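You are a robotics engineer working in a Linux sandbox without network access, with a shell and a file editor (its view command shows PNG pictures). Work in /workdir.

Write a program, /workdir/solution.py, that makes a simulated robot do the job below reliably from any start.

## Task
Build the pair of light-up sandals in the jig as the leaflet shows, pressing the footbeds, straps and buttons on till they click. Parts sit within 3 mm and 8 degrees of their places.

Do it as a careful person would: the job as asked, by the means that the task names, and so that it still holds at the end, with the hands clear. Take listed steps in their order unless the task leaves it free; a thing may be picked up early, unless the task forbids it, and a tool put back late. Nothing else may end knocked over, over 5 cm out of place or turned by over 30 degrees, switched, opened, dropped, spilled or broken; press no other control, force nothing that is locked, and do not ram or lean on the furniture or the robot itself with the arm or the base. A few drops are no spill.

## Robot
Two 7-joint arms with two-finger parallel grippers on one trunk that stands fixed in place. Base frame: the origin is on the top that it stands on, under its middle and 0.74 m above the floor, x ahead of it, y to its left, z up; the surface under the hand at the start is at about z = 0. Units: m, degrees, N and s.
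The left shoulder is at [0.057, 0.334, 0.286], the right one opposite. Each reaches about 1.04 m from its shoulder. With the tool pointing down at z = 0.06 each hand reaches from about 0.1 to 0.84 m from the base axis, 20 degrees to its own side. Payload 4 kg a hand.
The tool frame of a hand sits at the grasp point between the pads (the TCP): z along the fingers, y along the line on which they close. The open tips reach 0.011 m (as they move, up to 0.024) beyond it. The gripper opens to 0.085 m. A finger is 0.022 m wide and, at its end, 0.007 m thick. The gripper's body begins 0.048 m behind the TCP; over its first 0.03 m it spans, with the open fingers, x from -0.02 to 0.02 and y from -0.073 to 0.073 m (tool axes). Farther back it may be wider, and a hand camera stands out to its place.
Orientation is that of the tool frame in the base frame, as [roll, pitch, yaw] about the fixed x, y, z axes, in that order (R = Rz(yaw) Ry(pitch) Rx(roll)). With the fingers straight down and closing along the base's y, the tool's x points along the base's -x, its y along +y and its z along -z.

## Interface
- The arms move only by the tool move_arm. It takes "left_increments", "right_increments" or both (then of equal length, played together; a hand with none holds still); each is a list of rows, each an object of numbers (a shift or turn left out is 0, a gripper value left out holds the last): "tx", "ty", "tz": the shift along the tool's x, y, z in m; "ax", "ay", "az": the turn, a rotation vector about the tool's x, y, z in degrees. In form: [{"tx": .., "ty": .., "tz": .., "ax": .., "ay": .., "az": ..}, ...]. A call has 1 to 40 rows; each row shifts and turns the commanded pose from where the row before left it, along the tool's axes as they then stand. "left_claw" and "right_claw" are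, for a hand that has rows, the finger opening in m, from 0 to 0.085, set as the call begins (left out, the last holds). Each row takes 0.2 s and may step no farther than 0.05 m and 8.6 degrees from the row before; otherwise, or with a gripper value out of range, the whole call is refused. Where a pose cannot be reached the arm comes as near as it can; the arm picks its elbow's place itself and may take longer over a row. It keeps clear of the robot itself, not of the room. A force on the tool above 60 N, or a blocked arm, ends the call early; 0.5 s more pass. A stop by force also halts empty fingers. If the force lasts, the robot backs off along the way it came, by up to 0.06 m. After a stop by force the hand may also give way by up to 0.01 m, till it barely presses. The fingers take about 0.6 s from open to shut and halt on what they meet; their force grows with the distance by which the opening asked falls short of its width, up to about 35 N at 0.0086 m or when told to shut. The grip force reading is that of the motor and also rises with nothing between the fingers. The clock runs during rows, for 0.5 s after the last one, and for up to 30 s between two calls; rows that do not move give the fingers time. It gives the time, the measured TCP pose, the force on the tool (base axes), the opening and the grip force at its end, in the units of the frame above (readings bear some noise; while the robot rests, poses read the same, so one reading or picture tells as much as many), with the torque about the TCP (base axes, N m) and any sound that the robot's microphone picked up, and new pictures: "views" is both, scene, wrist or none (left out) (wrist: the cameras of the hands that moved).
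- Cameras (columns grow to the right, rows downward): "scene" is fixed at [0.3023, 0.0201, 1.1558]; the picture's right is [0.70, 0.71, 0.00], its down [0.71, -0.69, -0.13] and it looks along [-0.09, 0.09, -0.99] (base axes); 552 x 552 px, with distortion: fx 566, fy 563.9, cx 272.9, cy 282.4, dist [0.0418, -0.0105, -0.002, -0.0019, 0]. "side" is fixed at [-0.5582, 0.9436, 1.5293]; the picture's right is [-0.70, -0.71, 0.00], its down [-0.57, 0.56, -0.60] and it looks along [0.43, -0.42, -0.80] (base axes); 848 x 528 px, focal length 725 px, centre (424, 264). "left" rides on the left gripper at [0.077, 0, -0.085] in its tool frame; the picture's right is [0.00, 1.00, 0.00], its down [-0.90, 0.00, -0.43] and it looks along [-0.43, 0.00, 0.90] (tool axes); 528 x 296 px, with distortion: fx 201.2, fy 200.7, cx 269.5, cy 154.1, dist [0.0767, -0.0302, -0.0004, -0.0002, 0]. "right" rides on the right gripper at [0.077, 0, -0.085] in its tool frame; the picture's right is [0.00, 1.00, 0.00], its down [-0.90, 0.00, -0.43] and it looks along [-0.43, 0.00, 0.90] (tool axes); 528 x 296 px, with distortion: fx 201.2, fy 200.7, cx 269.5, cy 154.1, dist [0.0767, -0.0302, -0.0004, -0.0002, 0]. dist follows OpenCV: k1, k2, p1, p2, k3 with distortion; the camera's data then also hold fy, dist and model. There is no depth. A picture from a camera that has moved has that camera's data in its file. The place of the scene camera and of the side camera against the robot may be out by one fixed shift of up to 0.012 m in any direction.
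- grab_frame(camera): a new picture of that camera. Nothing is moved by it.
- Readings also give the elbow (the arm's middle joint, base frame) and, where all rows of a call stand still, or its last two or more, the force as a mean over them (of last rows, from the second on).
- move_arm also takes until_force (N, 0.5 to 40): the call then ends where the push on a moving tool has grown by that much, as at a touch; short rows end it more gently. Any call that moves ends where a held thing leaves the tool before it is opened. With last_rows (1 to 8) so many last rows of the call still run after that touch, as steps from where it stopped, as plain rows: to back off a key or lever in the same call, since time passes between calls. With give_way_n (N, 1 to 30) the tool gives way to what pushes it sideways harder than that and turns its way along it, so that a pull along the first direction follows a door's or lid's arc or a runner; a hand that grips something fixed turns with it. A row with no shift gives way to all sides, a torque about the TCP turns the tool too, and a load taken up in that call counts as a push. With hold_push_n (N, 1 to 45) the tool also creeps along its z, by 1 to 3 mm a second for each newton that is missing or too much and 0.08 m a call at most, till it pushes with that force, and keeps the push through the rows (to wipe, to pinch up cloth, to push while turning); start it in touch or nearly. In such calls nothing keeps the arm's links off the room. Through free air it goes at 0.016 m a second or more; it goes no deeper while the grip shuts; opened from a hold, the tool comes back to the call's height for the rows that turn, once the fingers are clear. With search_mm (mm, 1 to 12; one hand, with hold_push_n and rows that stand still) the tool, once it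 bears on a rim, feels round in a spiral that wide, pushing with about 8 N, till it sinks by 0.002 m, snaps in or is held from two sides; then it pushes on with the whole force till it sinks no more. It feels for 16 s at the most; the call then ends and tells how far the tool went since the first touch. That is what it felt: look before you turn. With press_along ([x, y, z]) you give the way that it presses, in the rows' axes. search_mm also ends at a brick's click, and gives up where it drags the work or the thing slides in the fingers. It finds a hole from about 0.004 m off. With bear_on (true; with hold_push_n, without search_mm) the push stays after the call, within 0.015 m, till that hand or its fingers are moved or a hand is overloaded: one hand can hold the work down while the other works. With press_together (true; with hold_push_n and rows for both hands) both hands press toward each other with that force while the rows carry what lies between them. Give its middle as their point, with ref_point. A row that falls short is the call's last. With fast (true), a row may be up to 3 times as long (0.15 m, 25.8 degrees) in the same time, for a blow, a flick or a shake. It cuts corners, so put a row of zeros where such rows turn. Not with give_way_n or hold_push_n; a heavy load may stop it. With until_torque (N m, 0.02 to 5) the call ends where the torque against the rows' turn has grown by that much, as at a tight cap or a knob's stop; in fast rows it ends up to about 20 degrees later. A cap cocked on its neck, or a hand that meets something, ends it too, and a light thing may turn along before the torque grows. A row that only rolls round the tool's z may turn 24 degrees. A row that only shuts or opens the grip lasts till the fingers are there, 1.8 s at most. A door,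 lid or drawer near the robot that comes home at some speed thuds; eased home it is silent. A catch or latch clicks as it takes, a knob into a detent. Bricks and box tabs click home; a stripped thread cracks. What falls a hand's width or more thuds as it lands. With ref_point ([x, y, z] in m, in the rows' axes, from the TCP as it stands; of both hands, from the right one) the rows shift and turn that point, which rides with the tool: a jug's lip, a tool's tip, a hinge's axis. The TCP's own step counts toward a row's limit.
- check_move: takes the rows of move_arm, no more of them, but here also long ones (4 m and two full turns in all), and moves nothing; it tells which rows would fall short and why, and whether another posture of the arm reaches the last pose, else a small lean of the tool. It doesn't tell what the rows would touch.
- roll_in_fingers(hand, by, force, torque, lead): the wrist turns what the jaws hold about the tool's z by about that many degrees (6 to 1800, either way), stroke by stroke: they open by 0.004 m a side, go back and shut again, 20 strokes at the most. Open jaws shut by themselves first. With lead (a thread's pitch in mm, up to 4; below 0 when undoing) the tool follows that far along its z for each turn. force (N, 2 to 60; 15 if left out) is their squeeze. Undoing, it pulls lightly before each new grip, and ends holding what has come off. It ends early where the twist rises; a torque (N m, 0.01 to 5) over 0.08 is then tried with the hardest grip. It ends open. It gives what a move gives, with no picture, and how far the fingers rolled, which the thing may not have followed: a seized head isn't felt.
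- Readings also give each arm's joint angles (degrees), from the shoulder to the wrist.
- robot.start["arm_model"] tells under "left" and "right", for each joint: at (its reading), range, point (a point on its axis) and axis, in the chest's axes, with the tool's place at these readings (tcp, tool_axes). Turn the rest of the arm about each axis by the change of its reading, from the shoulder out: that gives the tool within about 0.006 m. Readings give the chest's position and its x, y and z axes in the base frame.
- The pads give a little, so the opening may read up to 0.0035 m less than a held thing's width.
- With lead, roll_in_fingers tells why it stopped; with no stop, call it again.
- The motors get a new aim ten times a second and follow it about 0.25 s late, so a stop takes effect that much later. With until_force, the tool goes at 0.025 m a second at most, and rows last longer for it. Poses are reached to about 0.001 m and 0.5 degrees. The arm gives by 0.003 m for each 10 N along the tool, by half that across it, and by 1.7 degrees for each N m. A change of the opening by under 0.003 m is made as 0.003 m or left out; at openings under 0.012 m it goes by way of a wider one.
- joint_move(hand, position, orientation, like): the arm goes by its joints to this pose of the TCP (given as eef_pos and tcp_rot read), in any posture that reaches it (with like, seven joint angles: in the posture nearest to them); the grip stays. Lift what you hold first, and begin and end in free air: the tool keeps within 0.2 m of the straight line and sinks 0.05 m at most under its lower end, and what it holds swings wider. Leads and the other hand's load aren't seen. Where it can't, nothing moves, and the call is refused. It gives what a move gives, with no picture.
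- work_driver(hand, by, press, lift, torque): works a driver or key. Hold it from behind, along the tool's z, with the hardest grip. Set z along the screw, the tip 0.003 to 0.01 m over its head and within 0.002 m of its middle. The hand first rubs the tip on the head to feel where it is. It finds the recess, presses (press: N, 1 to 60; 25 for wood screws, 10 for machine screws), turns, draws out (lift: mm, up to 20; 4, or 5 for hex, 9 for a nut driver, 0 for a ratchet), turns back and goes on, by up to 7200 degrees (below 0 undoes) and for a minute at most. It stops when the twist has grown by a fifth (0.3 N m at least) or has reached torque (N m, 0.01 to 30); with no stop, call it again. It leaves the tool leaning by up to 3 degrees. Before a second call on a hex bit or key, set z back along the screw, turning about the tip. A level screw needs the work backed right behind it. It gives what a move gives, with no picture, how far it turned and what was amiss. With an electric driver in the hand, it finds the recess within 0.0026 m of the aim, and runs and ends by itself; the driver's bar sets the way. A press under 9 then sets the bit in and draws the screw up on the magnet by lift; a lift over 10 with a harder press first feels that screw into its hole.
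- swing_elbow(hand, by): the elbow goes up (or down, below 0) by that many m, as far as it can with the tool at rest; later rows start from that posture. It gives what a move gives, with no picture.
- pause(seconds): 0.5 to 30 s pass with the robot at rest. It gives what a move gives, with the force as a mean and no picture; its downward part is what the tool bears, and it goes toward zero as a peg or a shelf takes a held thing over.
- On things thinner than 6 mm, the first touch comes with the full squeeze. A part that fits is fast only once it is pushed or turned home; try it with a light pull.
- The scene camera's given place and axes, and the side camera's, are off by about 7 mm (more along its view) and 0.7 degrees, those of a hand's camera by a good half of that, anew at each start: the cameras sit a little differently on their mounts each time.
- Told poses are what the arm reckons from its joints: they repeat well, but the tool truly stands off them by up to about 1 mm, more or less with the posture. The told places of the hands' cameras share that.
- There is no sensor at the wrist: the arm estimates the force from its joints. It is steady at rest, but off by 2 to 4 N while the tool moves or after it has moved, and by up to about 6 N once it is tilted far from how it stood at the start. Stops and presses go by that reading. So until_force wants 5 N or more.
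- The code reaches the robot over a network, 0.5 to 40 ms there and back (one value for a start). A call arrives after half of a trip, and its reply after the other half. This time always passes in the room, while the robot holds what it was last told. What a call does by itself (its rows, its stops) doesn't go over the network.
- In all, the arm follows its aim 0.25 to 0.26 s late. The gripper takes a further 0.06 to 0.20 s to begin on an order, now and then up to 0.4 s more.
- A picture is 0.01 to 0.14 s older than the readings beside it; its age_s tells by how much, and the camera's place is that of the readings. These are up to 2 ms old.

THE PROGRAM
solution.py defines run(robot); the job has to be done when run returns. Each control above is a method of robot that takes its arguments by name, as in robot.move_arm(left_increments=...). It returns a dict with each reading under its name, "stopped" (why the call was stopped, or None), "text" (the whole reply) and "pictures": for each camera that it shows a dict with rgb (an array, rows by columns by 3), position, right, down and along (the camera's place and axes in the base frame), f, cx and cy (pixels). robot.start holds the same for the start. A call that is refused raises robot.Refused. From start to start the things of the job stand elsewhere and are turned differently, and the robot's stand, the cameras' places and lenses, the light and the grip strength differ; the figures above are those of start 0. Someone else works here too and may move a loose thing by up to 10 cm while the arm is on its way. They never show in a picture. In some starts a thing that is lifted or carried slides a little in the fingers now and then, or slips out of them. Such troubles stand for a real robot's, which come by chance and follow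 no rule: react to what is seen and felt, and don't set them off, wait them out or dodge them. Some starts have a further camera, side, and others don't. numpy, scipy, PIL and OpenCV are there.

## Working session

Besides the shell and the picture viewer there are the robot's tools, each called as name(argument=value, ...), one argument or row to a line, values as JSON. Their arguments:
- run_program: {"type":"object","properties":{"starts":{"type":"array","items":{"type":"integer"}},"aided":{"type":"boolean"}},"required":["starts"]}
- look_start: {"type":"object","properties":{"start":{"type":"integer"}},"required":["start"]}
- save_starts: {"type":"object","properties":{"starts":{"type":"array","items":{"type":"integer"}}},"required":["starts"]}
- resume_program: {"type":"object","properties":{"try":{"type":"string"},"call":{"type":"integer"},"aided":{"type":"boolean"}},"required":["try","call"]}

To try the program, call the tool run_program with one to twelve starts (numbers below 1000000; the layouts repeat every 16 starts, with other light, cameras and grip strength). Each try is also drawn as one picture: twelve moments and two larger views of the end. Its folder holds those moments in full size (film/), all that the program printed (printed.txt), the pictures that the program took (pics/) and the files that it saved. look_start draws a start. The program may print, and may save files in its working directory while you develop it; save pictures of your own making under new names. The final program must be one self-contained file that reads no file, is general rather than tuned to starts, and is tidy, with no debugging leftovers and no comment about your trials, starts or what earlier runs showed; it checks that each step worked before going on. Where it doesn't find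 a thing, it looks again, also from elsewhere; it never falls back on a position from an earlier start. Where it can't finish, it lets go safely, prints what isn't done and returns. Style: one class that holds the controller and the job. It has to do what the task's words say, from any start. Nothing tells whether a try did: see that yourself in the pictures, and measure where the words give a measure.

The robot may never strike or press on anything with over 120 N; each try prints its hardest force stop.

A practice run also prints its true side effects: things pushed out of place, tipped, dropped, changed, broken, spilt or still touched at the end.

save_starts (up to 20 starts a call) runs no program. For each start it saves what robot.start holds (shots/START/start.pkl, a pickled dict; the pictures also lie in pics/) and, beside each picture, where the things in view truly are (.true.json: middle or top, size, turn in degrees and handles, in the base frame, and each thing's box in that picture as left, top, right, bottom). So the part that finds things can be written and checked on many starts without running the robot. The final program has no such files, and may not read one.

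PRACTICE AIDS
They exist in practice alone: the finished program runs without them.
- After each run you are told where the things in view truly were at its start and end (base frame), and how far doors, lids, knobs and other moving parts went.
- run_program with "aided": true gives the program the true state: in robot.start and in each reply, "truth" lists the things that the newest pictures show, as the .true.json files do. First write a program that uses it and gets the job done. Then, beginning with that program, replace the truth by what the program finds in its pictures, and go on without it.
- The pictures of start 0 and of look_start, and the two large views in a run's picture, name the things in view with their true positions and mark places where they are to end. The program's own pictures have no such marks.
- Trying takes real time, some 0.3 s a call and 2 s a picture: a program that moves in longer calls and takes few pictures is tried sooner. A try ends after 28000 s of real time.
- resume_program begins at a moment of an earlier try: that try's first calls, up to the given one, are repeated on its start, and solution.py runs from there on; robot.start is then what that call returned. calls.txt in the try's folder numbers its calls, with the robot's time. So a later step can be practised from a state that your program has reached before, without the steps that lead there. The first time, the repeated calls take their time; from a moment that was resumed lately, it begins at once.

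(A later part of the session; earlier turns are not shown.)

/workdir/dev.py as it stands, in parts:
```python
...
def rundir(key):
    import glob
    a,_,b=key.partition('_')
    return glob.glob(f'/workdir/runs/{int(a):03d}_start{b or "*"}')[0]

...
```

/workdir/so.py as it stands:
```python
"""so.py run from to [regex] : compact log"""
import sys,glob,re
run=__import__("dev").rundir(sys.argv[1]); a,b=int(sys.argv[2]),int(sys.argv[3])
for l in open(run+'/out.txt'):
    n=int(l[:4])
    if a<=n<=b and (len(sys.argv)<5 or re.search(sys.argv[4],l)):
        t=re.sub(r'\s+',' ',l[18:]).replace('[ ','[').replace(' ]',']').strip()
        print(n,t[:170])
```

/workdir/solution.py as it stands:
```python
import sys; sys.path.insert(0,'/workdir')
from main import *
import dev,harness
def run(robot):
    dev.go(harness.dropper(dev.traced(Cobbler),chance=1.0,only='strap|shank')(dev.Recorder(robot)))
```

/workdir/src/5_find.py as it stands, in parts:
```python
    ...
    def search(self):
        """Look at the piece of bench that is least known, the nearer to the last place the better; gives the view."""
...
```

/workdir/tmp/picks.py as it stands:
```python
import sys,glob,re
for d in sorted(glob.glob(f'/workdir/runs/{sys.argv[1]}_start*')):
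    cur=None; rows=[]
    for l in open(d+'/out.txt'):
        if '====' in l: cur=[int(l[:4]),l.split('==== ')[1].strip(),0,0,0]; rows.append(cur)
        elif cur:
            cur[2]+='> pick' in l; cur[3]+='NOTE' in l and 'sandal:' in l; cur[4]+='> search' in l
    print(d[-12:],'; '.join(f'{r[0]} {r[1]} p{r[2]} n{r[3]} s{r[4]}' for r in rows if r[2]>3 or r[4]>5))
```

```bash
cd /workdir && cp main.py solution.py; python3 tmp/picks.py 029; ./py st.py 29_131 281 max=60 show='NOTE|DROP|> pick|> place|set_aside|STUDY|> search|> enter' | cut -c1-110; ./py st.py 29_125 1321 max=50 show='NOTE|DROP|> pick|> place|set_aside|STUDY|> search|> enter' | cut -c1-110
```

```text
029_start124 209 left arch shank p6 n3 s1; 313 right arch shank p4 n2 s3; 559 left toe strap p4 n1 s2; 953 right heel strap p4 n2 s7
029_start125 201 left arch shank p7 n4 s5; 707 right toe strap p12 n3 s11; 1321 right heel strap p8 n8 s7
029_start126 869 right heel strap p4 n1 s3
029_start127 719 right instep strap p13 n2 s12
029_start128 239 left arch shank p4 n2 s2; 353 right arch shank p4 n2 s3; 911 right instep strap p1 n1 s30; 1044 left heel strap p7 n3 s2; 1423 right round button p8 n8 s0; 1616 left flower button p1 n1 s30
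029_start130 209 left arch shank p5 n4 s1; 274 right arch shank p5 n2 s4; 771 right instep strap p5 n2 s3
029_start131 281 left arch shank p9 n8 s7; 603 left left footbed p15 n8 s0; 1300 left toe strap p4 n1 s1; 1404 right toe strap p4 n1 s1; 1511 left instep strap p4 n1 s27
029_start133 500 left toe strap p9 n2 s6; 833 left instep strap p4 n1 s2; 945 right instep strap p4 n1 s1; 1147 right heel strap p4 n1 s3
arch shank
282 > pick [78.0 258.2] 59 worth -0.1
294 grasp r z27.3 w12.1 g 32.9
296 > set_aside
300 put_down r z27.2 w12.1 g 32.1 "row 11 (right hand): force; the commanded pose now lies on the row's 
301       TRUE arch shank [259 100   4] yaw -90 tilt 0
303 > pick [256.5 101.2] 90 worth 1.0
312 grasp r z28.1 w12.1 g 33.5
315 > place
316 DROP over
317       TRUE arch shank [215 -27  21] yaw -90 tilt 54
319 NOTE it slipped out of the fingers
320 > search
336 STUDY [327, 330, 333, 336] [216. -20. 12.] 0.7 [215. -27. 22.] up [0.8 0.0 0.5] yaw 90
342 > pick [214.8 -26.6] 90 worth 2.0
342 NOTE no hand can get at it
343 > search
358 STUDY [349, 352, 355, 358] [211. -23. 12.] 0.7 [215. -27. 21.] up [-0.8 -0. 0.4] yaw -91
361 press_from_above r z51.4 w0.0 g 26.5 "row 9 (right hand): force; the commanded pose now lies on the 
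365 > pick [214.7 -26.9] -90 worth 2.0
365 NOTE no hand can get at it
366 > search
381 STUDY [372, 375, 378, 381] [217. -22. 12.] 0.8 [215. -27. 22.] up [0. -0. 1.] yaw -90
384 press_from_above l z51.2 w0.0 g 26.9 "row 9 (left hand): force; the commanded pose now lies on the r
388 > pick [215.2 -26.9] -90 worth 2.0
388 NOTE no hand can get at it
389 > search
403 STUDY [394, 397, 400, 403] [217. -29. 12.] 0.8 [215. -26. 22.] up [0. -0. 1.] yaw 90
406 press_from_above l z51.1 w0.0 g 26.4 "row 9 (left hand): force; the commanded pose now lies on the r
410 > pick [215.1 -26.4] 90 worth 2.0
410 NOTE no hand can get at it
411 > search
425 STUDY [416, 419, 422, 425] [214. -21. 12.] 0.7 [214. -27. 21.] up [0.8 -0.0 0.4] yaw 90
428 press_from_above r z51.4 w0.0 g 25.1 "row 9 (right hand): force; the commanded pose now lies on the 
432 > pick [214.5 -27.1] 90 worth 2.0
432 NOTE no hand can get at it
433 > search
447 STUDY [438, 441, 444, 447] [218. -24. 12.] 0.8 [216. -26. 20.] up [0. 0. 1.] yaw -88
450 press_from_above r z51.1 w0.0 g 26.3 "row 9 (right hand): force; the commanded pose now lies on the 
454 > pick [215.7 -25.6] -88 worth 2.0
454 NOTE no hand can get at it
455 > search
469 STUDY [460, 463, 466, 469] [218. -28. 12.] 0.6 [216. -26. 20.] up [-1. 0. 0.0] yaw -87
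475 > pick [215.7 -25.7] -90 worth 2.0
475 NOTE no hand can get at it
heel strap
1322 > pick [334.7 -489.8] 59 worth 0.2
1333 grasp r z47.6 w45.9 g 7.0 {'stops so far': '1, the hardest at 60 N'}
1336 > place
1338 NOTE it slipped out of the fingers
1339 > search
1351 STUDY [1343, 1346, 1348, 1351] [403. -308. 12.] 0.7 [396. -300. 18.] up [-0. 1. -0.] yaw 5
1351 > pick [393.4 -276.6] 5 worth 2.0
1358 grasp r z39.9 w47.6 g 5.5 {'stops so far': '1, the hardest at 60 N'}
1360 > set_aside
1361 DROP way
1364 NOTE it slipped out of the fingers
1365 > search
1377 STUDY [1369, 1372, 1374, 1377] [493. 107. 12.] 0.6 [488. 116. 27.] up [0.6 0.5 0.6] yaw 64
1377 > pick [478.3 132.7] 64 worth 2.0
1377 NOTE no hand can get at it
1378 > search
1390 STUDY [1382, 1385, 1387, 1390] [484. 110. 12.] 0.6 [487. 116. 27.] up [0.6 0.5 0.6] yaw 64
1390 > pick [478.1 132.7] 64 worth 2.0
1390 NOTE no hand can get at it
1391 > search
1403 STUDY [1395, 1398, 1400, 1403] [492. 106. 12.] 0.6 [488. 116. 27.] up [0.6 0.5 0.6] yaw 64
1403 > pick [478.2 132.6] 64 worth 2.0
1403 NOTE no hand can get at it
1404 > search
1416 STUDY [1408, 1411, 1413, 1416] [492. 110. 12.] 0.6 [488. 116. 27.] up [0.6 0.5 0.6] yaw 64
1416 > pick [478.4 132.7] 64 worth 2.0
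1416 NOTE no hand can get at it
1417 > search
1430 STUDY [1421, 1424, 1427, 1430] [489. 106. 12.] 0.6 [488. 116. 27.] up [0.6 0.5 0.6] yaw 64
1430 > pick [478.1 132.7] 64 worth 2.0
1430 NOTE no hand can get at it
1431 > search
1444 STUDY [1435, 1438, 1441, 1444] [490. 108. 12.] 0.6 [487. 116. 27.] up [0.6 0.5 0.6] yaw 64
1444 > pick [478.1 132.6] 64 worth 2.0
1444 NOTE no hand can get at it
```

```bash
cd /workdir && ./py st.py 29_127 719 max=100 show='NOTE|DROP|> pick|> place|STUDY|> enter' | grep -v -E "put_down" | cut -c1-90; grep -A1 -E "> pick|> set_aside" runs/029_start127/out.txt | grep travel | awk '$1>719 && $1<1130' | cut -c1-5,25-130 | tr -s ' ' | head -26
```

```text
instep strap
720 > pick [402.1 -207.4] 16 worth 0.5
729 grasp l z66.9 w16.3 g 15.2
732 > place
733 DROP way
734 drop l z195.3 w28.2 g 0.0 {'heard': 'thud'}
736 NOTE it slipped out of the fingers
750 STUDY [742, 745, 748, 750] [475. 22. 12.] 0.6 [463. 14. 25.] up [-0.5 -0. -0.8] yaw 49
750 > pick [473.1 26.3] 49 worth 2.0
757 grasp l z26.5 w16.3 g 16.2
780 STUDY [773, 776, 778, 780] [119. -75. 12.] 0.5 [134. -70. 25.] up [0.5 0. -0.8] yaw -0
780 > pick [118.0 -70.3] -0 worth 2.0
786 grasp l z26.5 w16.6 g 15.9
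811 STUDY [803, 806, 809, 811] [242. -101. 12.] 0.6 [243. -101. 25.] up [-0.5 -0. -0.8] ya
811 > pick [255.1 -90.1] 44 worth 2.0
818 grasp l z26.8 w16.3 g 16.4
840 STUDY [833, 835, 837, 840] [137. -66. 12.] 0.6 [151. -70. 25.] up [0.5 0. -0.8] yaw -1
840 > pick [134.6 -69.8] -1 worth 2.0
847 grasp l z26.5 w16.6 g 14.9
871 STUDY [862, 865, 868, 871] [170. -68. 12.] 0.5 [170. -70. 25.] up [0.5 0. -0.8] yaw -1
871 > pick [186.1 -69.4] -179 worth 2.0
877 grasp l z26.4 w16.3 g 16.9
901 STUDY [893, 896, 899, 901] [247. -141. 12.] 0.5 [257. -118. 25.] up [0.5 -0. -0.8] yaw
901 > pick [246. -129.3] 45 worth 2.0
907 grasp l z26.8 w16.3 g 16.9
932 STUDY [923, 926, 929, 932] [249. -100. 12.] 0.6 [244. -101. 25.] up [0.5 0. -0.8] yaw 
932 > pick [255.7 -90.0] -136 worth 2.0
938 grasp l z26.9 w16.3 g 16.6
962 STUDY [954, 957, 960, 962] [185. -68. 12.] 0.6 [183. -70. 24.] up [-0.5 0. -0.8] yaw -
962 > pick [199.5 -70.4] -0 worth 2.0
969 grasp l z26.7 w16.3 g 16.8
994 STUDY [986, 989, 992, 994] [196. -127. 12.] 0.6 [199. -117. 24.] up [-0.5 0. -0.8] yaw
994 > pick [187.6 -129.0] -134 worth 2.0
998 pick l z26.3 w30.4 g 0.0 "row 21 (left hand): force; the commanded pose now lies on th
998 NOTE the fingers didn't get hold of it
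1014 STUDY [1005, 1008, 1011, 1014] [192. -121. 12.] 0.5 [199. -117. 25.] up [-0.5 0. -0.8
1014 > pick [187.4 -129.1] -134 worth 2.0
1021 grasp l z23.5 w16.6 g 16.5
1046 STUDY [1037, 1040, 1043, 1046] [236. -147. 12.] 0.7 [237. -144. 12.] up [0. 1. 0.0] y
1046 > pick [262.2 -159.7] -122 worth 2.0
1052 grasp l z24.3 w48.0 g 6.1
1062 > pick [276.1 -69.7] -45 worth 1.0
1071 grasp l z66.0 w16.3 g 16.9
1074 > place
1079 > enter home z 84.0
1091 push l z84.7 w22.4 g 37.5 {'heard': 'snap'}
 720 travel left [ 402.17 -207.42 175.84] yaw -164 lean 0
 750 travel left [424.34 -30.15 135.66] yaw -131 lean 38
 759 travel left [218.14 -69.89 172.12] yaw 180 lean 56
 780 travel left [192.7 -70.63 135.66] yaw -0 lean 38
 788 travel left [277.58 -68.3 172.88] yaw -135 lean 56
 811 travel left [ 222.11 -122.05 136.8 ] yaw -136 lean 14
 820 travel left [211.66 -69.89 159.48] yaw -180 lean 56
 840 travel left [209.32 -70.82 135.66] yaw -1 lean 38
 849 travel left [218.3 -69.89 172.98] yaw -180 lean 56
 871 travel left [140.14 -69.9 136.8 ] yaw -179 lean 14
 879 travel left [302.72 -73.09 159.2 ] yaw -135 lean 56
 901 travel left [298.67 -76.43 135.66] yaw 45 lean 38
 909 travel left [277.82 -68.05 172.04] yaw -135 lean 56
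 932 travel left [ 222.88 -122.11 136.8 ] yaw -136 lean 14
 940 travel left [211.78 -69.89 159.14] yaw -180 lean 56
 962 travel left [153.6 -70.14 136.8 ] yaw 180 lean 14
 971 travel left [242.99 -72.95 158.86] yaw -135 lean 56
 994 travel left [239.94 -75.7 135.66] yaw 46 lean 38
1014 travel left [251.21 -64.08 132.63] yaw -134 lean 56
1023 travel left [245.71 -70.23 176.59] yaw 45 lean 38
1046 travel left [ 209.35 -126.53 133. ] yaw 148 lean 38
1054 travel left [285.26 -60.61 136.06] yaw -135 lean 49
1062 travel left [276.12 -69.76 175.84] yaw 135 lean 0
1095 travel left [ 70.32 540.31 154.2 ] yaw 99 lean 26
1106 travel left [327.68 462.53 154.31] yaw 76 lean 18
1126 travel left [235.36 336.08 152.94] yaw -9 lean 45
```

```bash
cd /workdir && cat > tmp/chain.py <<'E'
"""chain.py RUN n : compact chain of holds in an install"""
import sys,re,dev
d=dev.rundir(sys.argv[1]); a=int(sys.argv[2]); on=False; line=''; want=None
for l in open(d+'/out.txt'):
    n=int(l[:4]); t=re.sub(r'\s+',' ',l[18:]).replace('[ ','[').replace(' ]',']').strip()
    if '====' in t:
        if on: break
        on=n==a; continue
    if not on: continue
    if 'STUDY' in t: print(line); line=f"{n} S "+re.sub(r'(\d\.\d)\d+',r'\1',t.split(']',2)[2]).replace('.]',']').replace('. ',' ')
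    elif t.startswith('> pick'): want='P'
    elif t.startswith('> set_aside'): want='D'
    elif t.startswith('> place'): line+=' PLACE'; want=None
    elif t.startswith('> travel') and want: line+=f" {want}{t.split()[2][0]}{t.split('lean ')[1]}/{t.split('yaw ')[1].split()[0]}"; want=None
    elif t.startswith('grasp'): line=re.sub(r' w[\d.]+$','',line)+' '+re.search(r'w[\d.]+',t)[0]
    elif 'NOTE' in t: line+=' !'+t.split(': ')[-1][:22]
    elif 'DROP' in t: line+=' '+t
print(line)
E
./py tmp/chain.py 29_125 707; ./py tmp/chain.py 29_133 500; ./py tmp/chain.py 29_125 201;  ./py tmp/chain.py 29_128 1044; ./py tmp/chain.py 29_124 209; ./py tmp/chain.py 29_131 1511; ./py tmp/chain.py 29_130 771
```

```text
 Pr0/-26 w16.5 PLACE DROP way !it slipped out of the 
737 S  0.4 [441 -114 23] up [0.4 -0.0 -0.8] yaw 48 Pr15/51 w16.8 Dr56/135
767 S  0.4 [311 236 23] up [0.4 0.0 -0.9] yaw 138 Pr15/135 w16.8 Dr56/-0
799 S  0.4 [421 178 22] up [-0.4 0.0 -0.9] yaw -3 Pr38/-178 w16.8 Dr56/135
830 S  0.4 [280 264 22] up [-0.4 -0.0 -0.9] yaw 135 Pr38/-50 w16.8 Dr56/135
859 S  0.4 [299 246 22] up [-0.4 0.0 -0.9] yaw -48 Pr15/136 w16.8 Dr56/135
890 S  0.4 [313 206 23] up [0.4 0.0 -0.9] yaw 142 Pr15/139 w16.8 Dr56/-0 !it slipped out of the 
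919 S  0.4 [429 150 23] up [-0.4 -0.0 -0.8] yaw -3 Pr38/172 w16.5 Dr56/135
955 S  0.4 [298 247 23] up [0.4 -0.0 -0.9] yaw 133 Pr15/136 w16.8 Dr56/135 !it slipped out of the 
983 S  0.6 [226 351 11] up [-0 1 0.0] yaw -61 Pr0/-151 w2.8 Dr56/135
1015 S  0.6 [326 250 10] up [-0 1 0.0] yaw -135 Pr26/135 w61.9 Dr56/-0 Pr0/90 w16.5 PLACE
 Pr0/68 w16.3 PLACE DROP over !it slipped out of the 
534 S  0.4 [311 82 23] up [0.4 -0.0 -0.9] yaw 48 Pl38/53 w16.7 Dl56/90
563 S  0.4 [334 211 22] up [-0.4 0.0 -0.9] yaw -89 Pl38/95 w16.7 Dl56/-135
596 S  0.4 [365 181 23] up [-0.4 0.0 -0.9] yaw -89 Pl38/96 w16.7 Dl56/90
626 S  0.6 [286 239 10] up [0 1 0.0] yaw 75 Pl26/-15 w2.9 Dl56/90 Pl0/-0 w12.7 !the fingers didn't get
671 S  0.4 [348 178 22] up [-0.4 0.0 -0.9] yaw -19 Pr26/165 w16.7 Dr56/135
699 S  0.6 [290 225 10] up [-0 1 0.0] yaw -40 Pr38/-130 w62.3 Dr48/-0 Pr0/-90 w16.3 PLACE
 Pl0/26 w12.0 PLACE DROP way !it slipped out of the 
233 S  0.8 [377 167 3] up [-0 0 1] yaw -89 Pr0/-179 !it isn't where it was Pr0/-161 w0.0 !the fingers didn't get
267 S  0.7 [392 116 3] up [-0.5 0 0.8] yaw 110 Pr0/110 w37.5 Dr56/-0
298 S  0.8 [368 181 3] up [0 -0 1] yaw -0 Pl0/90 w8.7 !the fingers didn't get
324 S  0.8 [367 181 6] up [-1 -0 0] yaw 111 Pl0/180 w37.5 Dl56/-135
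356 S  0.8 [308 182 3] up [-0 -0 1] yaw 44 Pl0/134 w11.5 PLACE
 Pl0/-158 w45.5 Dl0/-175 DROP way !it slipped out of the 
1074 S  0.7 [431 38 18] up [-0 1 -0] yaw -117 Pl14/153 w47.5 Dl56/-135
1108 S  0.7 [282 -94 24] up [-0 0 1] yaw -45 Pr0/45 w45.2 PLACE !it doesn't sit in its  Pr0/-180 w56.0 Dr1/135 Pr0/135 w44.8 PLACE !it doesn't sit in its  Pr0/180 w56.3 Dr0/135 Pr0/135 w46.1 PLACE
 Pl38/10 w12.2 DROP lift !it slipped out of the  Dl15/180
238 S  0.4 [93 291 -1] up [0 0 1] yaw -48 !no hand can get at it Pl38/-16 w48.3 Dl38/180 !no hand can get at it Pl38/12 w12.2 Dl38/-90 Pl0/-90 w12.2 PLACE
 Pr0/126 w16.3 PLACE DROP way !it slipped out of the 
1596 S  0.7 [160 419 11] up [0 1 0.0] yaw -60 Pl26/-150 w2.4 Dl56/90
1626 S  0.7 [317 198 11] up [-0 1 0.0] yaw 180 Pl38/90 w48.5 Dl49/-135 Pl0/-45 w16.3 PLACE
 Pr0/9 w16.0 PLACE DROP lift !it slipped out of the 
802 S  0.5 [388 -326 24] up [-0.5 0 -0.8] yaw -174 Pr26/6 w16.4 Dr56/-90
832 S  0.5 [335 -239 24] up [0.5 -0 -0.8] yaw -90 Pr26/-90 w16.4 Dr56/135 !it slipped out of the 
859 S  0.7 [410 -146 10] up [0 1 0.0] yaw -94 Pr26/176 w48.1 Dr56/135 Pl0/-135 w16.0 PLACE
```

```bash
cd /workdir && python3 so.py 29_125 244 252 | cut -c1-140; python3 so.py 29_128 1108 1160 | grep -v -E "travel|hover|pick " | cut -c1-140; grep -n "hardest" runs/029_start125/out.txt | head -1 | cut -c1-250; grep -n "stopped on its way" runs/029_start125/out.txt | cut -c1-250
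```

```text
244 hover r z138.2 err [0.08 -0.08 0.] F [1.8, -0.6, 3.0] w17.6 g 0.1
246 pick r z48.8 err [-0.02 -0.18 0.] F [-0.8, -1.5, 3.9] w17.6 g 0.1
247 fit look_closely q0.85 d [0.26 -0.77 -0.] [0. -0. -0.8] at [394.16 110.58 -0.] 108.3
248 pick r z48.8 err [0.34 -0.78 0.] F [-0.8, -0.3, 4.2] w17.6 g 0.0
249 pick r z27.7 err [-0.06 -0.38 -0.5] F [0.0, -0.7, 2.5] w17.6 g 0.1
250 grasp r z32.0 err [0. 0. 0.] F [0.7, -1.4, 2.6] w0.0 g 26.1 {'stopped': 'stopped in row 1 (right hand): the force on the tool passed its
251 grasp r z32.0 err [0.1 0.2 0.] F [0.7, -1.5, 2.7] w0.0 g 26.2 {'stops so far': '1, the hardest at 60 N'}
251 NOTE arch shank for the left sandal: the fingers didn't get hold of it
252 let_go r z32.2 err [0.2 0.2 0.2] F [1.1, -1.0, 2.6] w17.9 g 0.0 {'stops so far': '1, the hardest at 60 N'}
1108 STUDY [1099, 1102, 1105, 1108] [291. -95. 12.] 0.73 [282. -94. 24.] up [-0. 0. 1.] yaw -45
1114 fit look_closely q0.67 d [0.02 -0.46 0.] [0. 0. -1.49] at [281.42 -94.91 0.] -45.3
1117 grasp r z47.6 err [0.07 -0.42 0.14] F [-0.1, -0.4, 4.4] w45.2 g 8.1
1118 grasp r z47.6 err [0.07 -0.42 0.14] F [0.0, -0.4, 4.4] w45.2 g 8.2
1120 rise r z140.2 err [0.17 -0.12 -0.71] F [0.5, 1.3, 1.3] w45.2 g 7.9
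1121 fit see_load q0.63 d [-0.04 -1.59 0.14] [0.1 0.04 0.06] at [280.7 -95.92 92.73] -45.0
1121 > place
1123 fit see_load q0.65 d [0.06 0.17 0.08] [0.25 0.01 -0.13] at [209.94 223.16 109.95] -90.4
1123 fit see_seat q0.99 d [0.32 0.94 -0.01] [0. -0. -0.1] at [277.27 222.84 11.26] -90.2
1124 align r z106.3 err [-0.43 0.07 -0.16] F [0.1, 1.6, 0.9] w45.2 g 7.5
1125 align r z84.4 err [0.07 -0.23 -0.06] F [-0.8, 0.8, 1.5] w56.0 g 29.5
1126 fit see_load q0.50 d [-0.11 0.27 0.03] [0.49 -0.04 -0.56] at [211.53 223.05 39.06] -90.9
1126 fit see_seat q0.98 d [0.07 -0.08 0.04] [0. 0. 0.03] at [277.18 222.77 11.29] -90.2
1126 > enter home z 64.4
1127 enter r z77.1 err [-0.25 -0.3 -0.68] F [0.5, 0.3, 2.4] w56.0 g 30.1
1128 sink r z76.0 err [0.47 0.22 -0.29] F [0.0, 1.5, 0.5] w56.0 g 30.2
1129 sink r z74.9 err [0.31 -0.14 0.09] F [-0.7, 0.5, 0.4] w56.0 g 29.8
1130 sink r z73.1 err [0.26 -0.25 -0.23] F [-1.1, 0.5, 0.8] w56.0 g 30.3
1131 sink r z72.3 err [0.08 0.23 0.46] F [-1.2, 0.3, 1.5] w56.0 g 29.7
1132 sink r z69.6 err [-0.02 -0.12 -0.75] F [-1.1, 0.7, 0.8] w56.0 g 29.9
1133 sink r z69.4 err [0.02 -0.34 0.53] F [-2.5, 1.0, 1.8] w56.0 g 29.8
1134 sink r z67.0 err [-0.28 0.19 -0.38] F [-2.5, -0.5, 1.7] w56.0 g 29.7
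1135 push r z66.2 err [-0.28 0.19 0.82] F [-2.4, -0.6, 4.1] w56.0 g 29.9
1136 push r z66.1 err [-0.38 0.29 2.72] F [-2.0, -1.9, 6.9] w56.0 g 30.2
1137 push r z66.0 err [-0.28 0.39 4.62] F [-2.7, -2.6, 9.9] w56.0 g 29.6
1138 push r z65.9 err [-0.18 0.49 6.52] F [-3.2, -4.2, 13.2] w56.0 g 30.4
1139 push r z65.8 err [-0.18 0.69 8.42] F [-3.5, -4.6, 15.1] w56.0 g 30.0
1140 push r z65.9 err [-0.48 0.79 10.52] F [-3.8, -5.7, 18.1] w56.0 g 30.1
1141 push r z66.4 err [-0.28 0.79 1.] F [-1.9, -0.5, 3.8] w56.0 g 29.4
1142 let_go r z65.2 err [-0.38 0.89 -0.2] F [-0.5, 0.0, 1.3] w63.2 g 0.1
1143 rise r z128.1 err [0.12 -0.13 -0.05] F [-0.9, 0.7, 1.8] w63.2 g 0.1
1143 > press_from_above
1144 press_from_above r z123.3 err [-0.08 0.42 -0.22] F [0.1, 0.3, 1.4] w45.2 g 0.1
1145 press_from_above r z89.0 err [0.42 0.12 1.48] F [-0.2, -0.8, 5.7] w45.5 g 1.0
1146 push r z88.9 err [0.42 0.32 3.38] F [-0.6, -1.8, 9.1] w45.5 g 1.0
1147 push r z88.8 err [0.62 0.12 5.28] F [0.1, -4.2, 12.2] w45.2 g 4.9
1148 push r z88.0 err [0. 0. 0.] F [-1.1, 1.1, 6.0] w46.1 g 4.3 {'stopped': 'stopped in row 1 (right hand): the held thing left the tool; th
1149 push r z87.8 err [-0.2 -0.1 1.8] F [-0.9, 1.1, 6.8] w46.1 g 3.6
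1150 push r z87.5 err [-0.6 0.2 3.5] F [-1.1, 0.3, 10.2] w46.1 g 3.7
1151 push r z87.3 err [-0.8 0.4 5.3] F [-1.5, 0.0, 11.8] w46.1 g 3.8
1152 push r z88.2 err [0. 0. 0.] F [-0.5, 0.9, 4.3] w45.2 g 1.2 {'stopped': 'stopped in row 1 (right hand): the held thing left the tool; th
1153 push r z87.8 err [-0.2 0.5 1.6] F [-0.3, 1.1, 5.2] w45.2 g 1.7
1154 push r z87.3 err [0. 0.3 3.1] F [-0.9, 1.1, 7.8] w45.2 g 1.7
1155 push r z87.1 err [0.2 1.1 4.9] F [-0.2, -0.1, 10.1] w45.5 g 2.1
1156 push r z86.9 err [0.4 1.3 6.7] F [-0.9, -0.3, 13.3] w45.5 g 2.6
1157 push r z87.6 err [0.1 0.3 1.2] F [-0.6, -0.1, 5.9] w45.2 g 0.7
1158 rise r z129.3 err [0.16 -0.74 -0.88] F [0.9, -0.5, 1.2] w44.8 g 0.1
1158 NOTE heel strap for the left sandal: it doesn't sit in its seat
1159 let_go r z129.2 err [0.06 -0.74 -0.98] F [0.9, -0.4, 1.4] w62.8 g 0.1
272: 250  461.2 r 488      grasp r z32.0 err [0. 0. 0.] F [0.7, -1.4, 2.6] w0.0 g 26.1 {'stopped': 'stopped in row 1 (right hand): the force on the tool passed its limit at 60 N (the readings are from after the stop); the commanded pose is now the me
```

```bash
cd /workdir && ls && wc -l src/*.py main.py && diff main.py solution.py | head -5
```

```text
__pycache__
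build.py
collect.py
dev.py
ed.py
fv.py
harness.py
main.py
main_028.py
old
pics
py
rect.py
rl.py
runs
shots
sim.py
so.py
solution.py
src
st.py
start0
t3.py
t4.py
t6.py
t7.py
t8.py
t9.py
tmp
tools.py
wrap_drop.py
wrap_drop2.py
wrap_normal.py
   431 src/1_head.py
    30 src/2_class.py
   276 src/3_motion.py
   203 src/4_vision.py
   472 src/5_find.py
   373 src/6_pick.py
   201 src/7_place.py
     4 src/9_end.py
  1990 main.py
  3980 total
```

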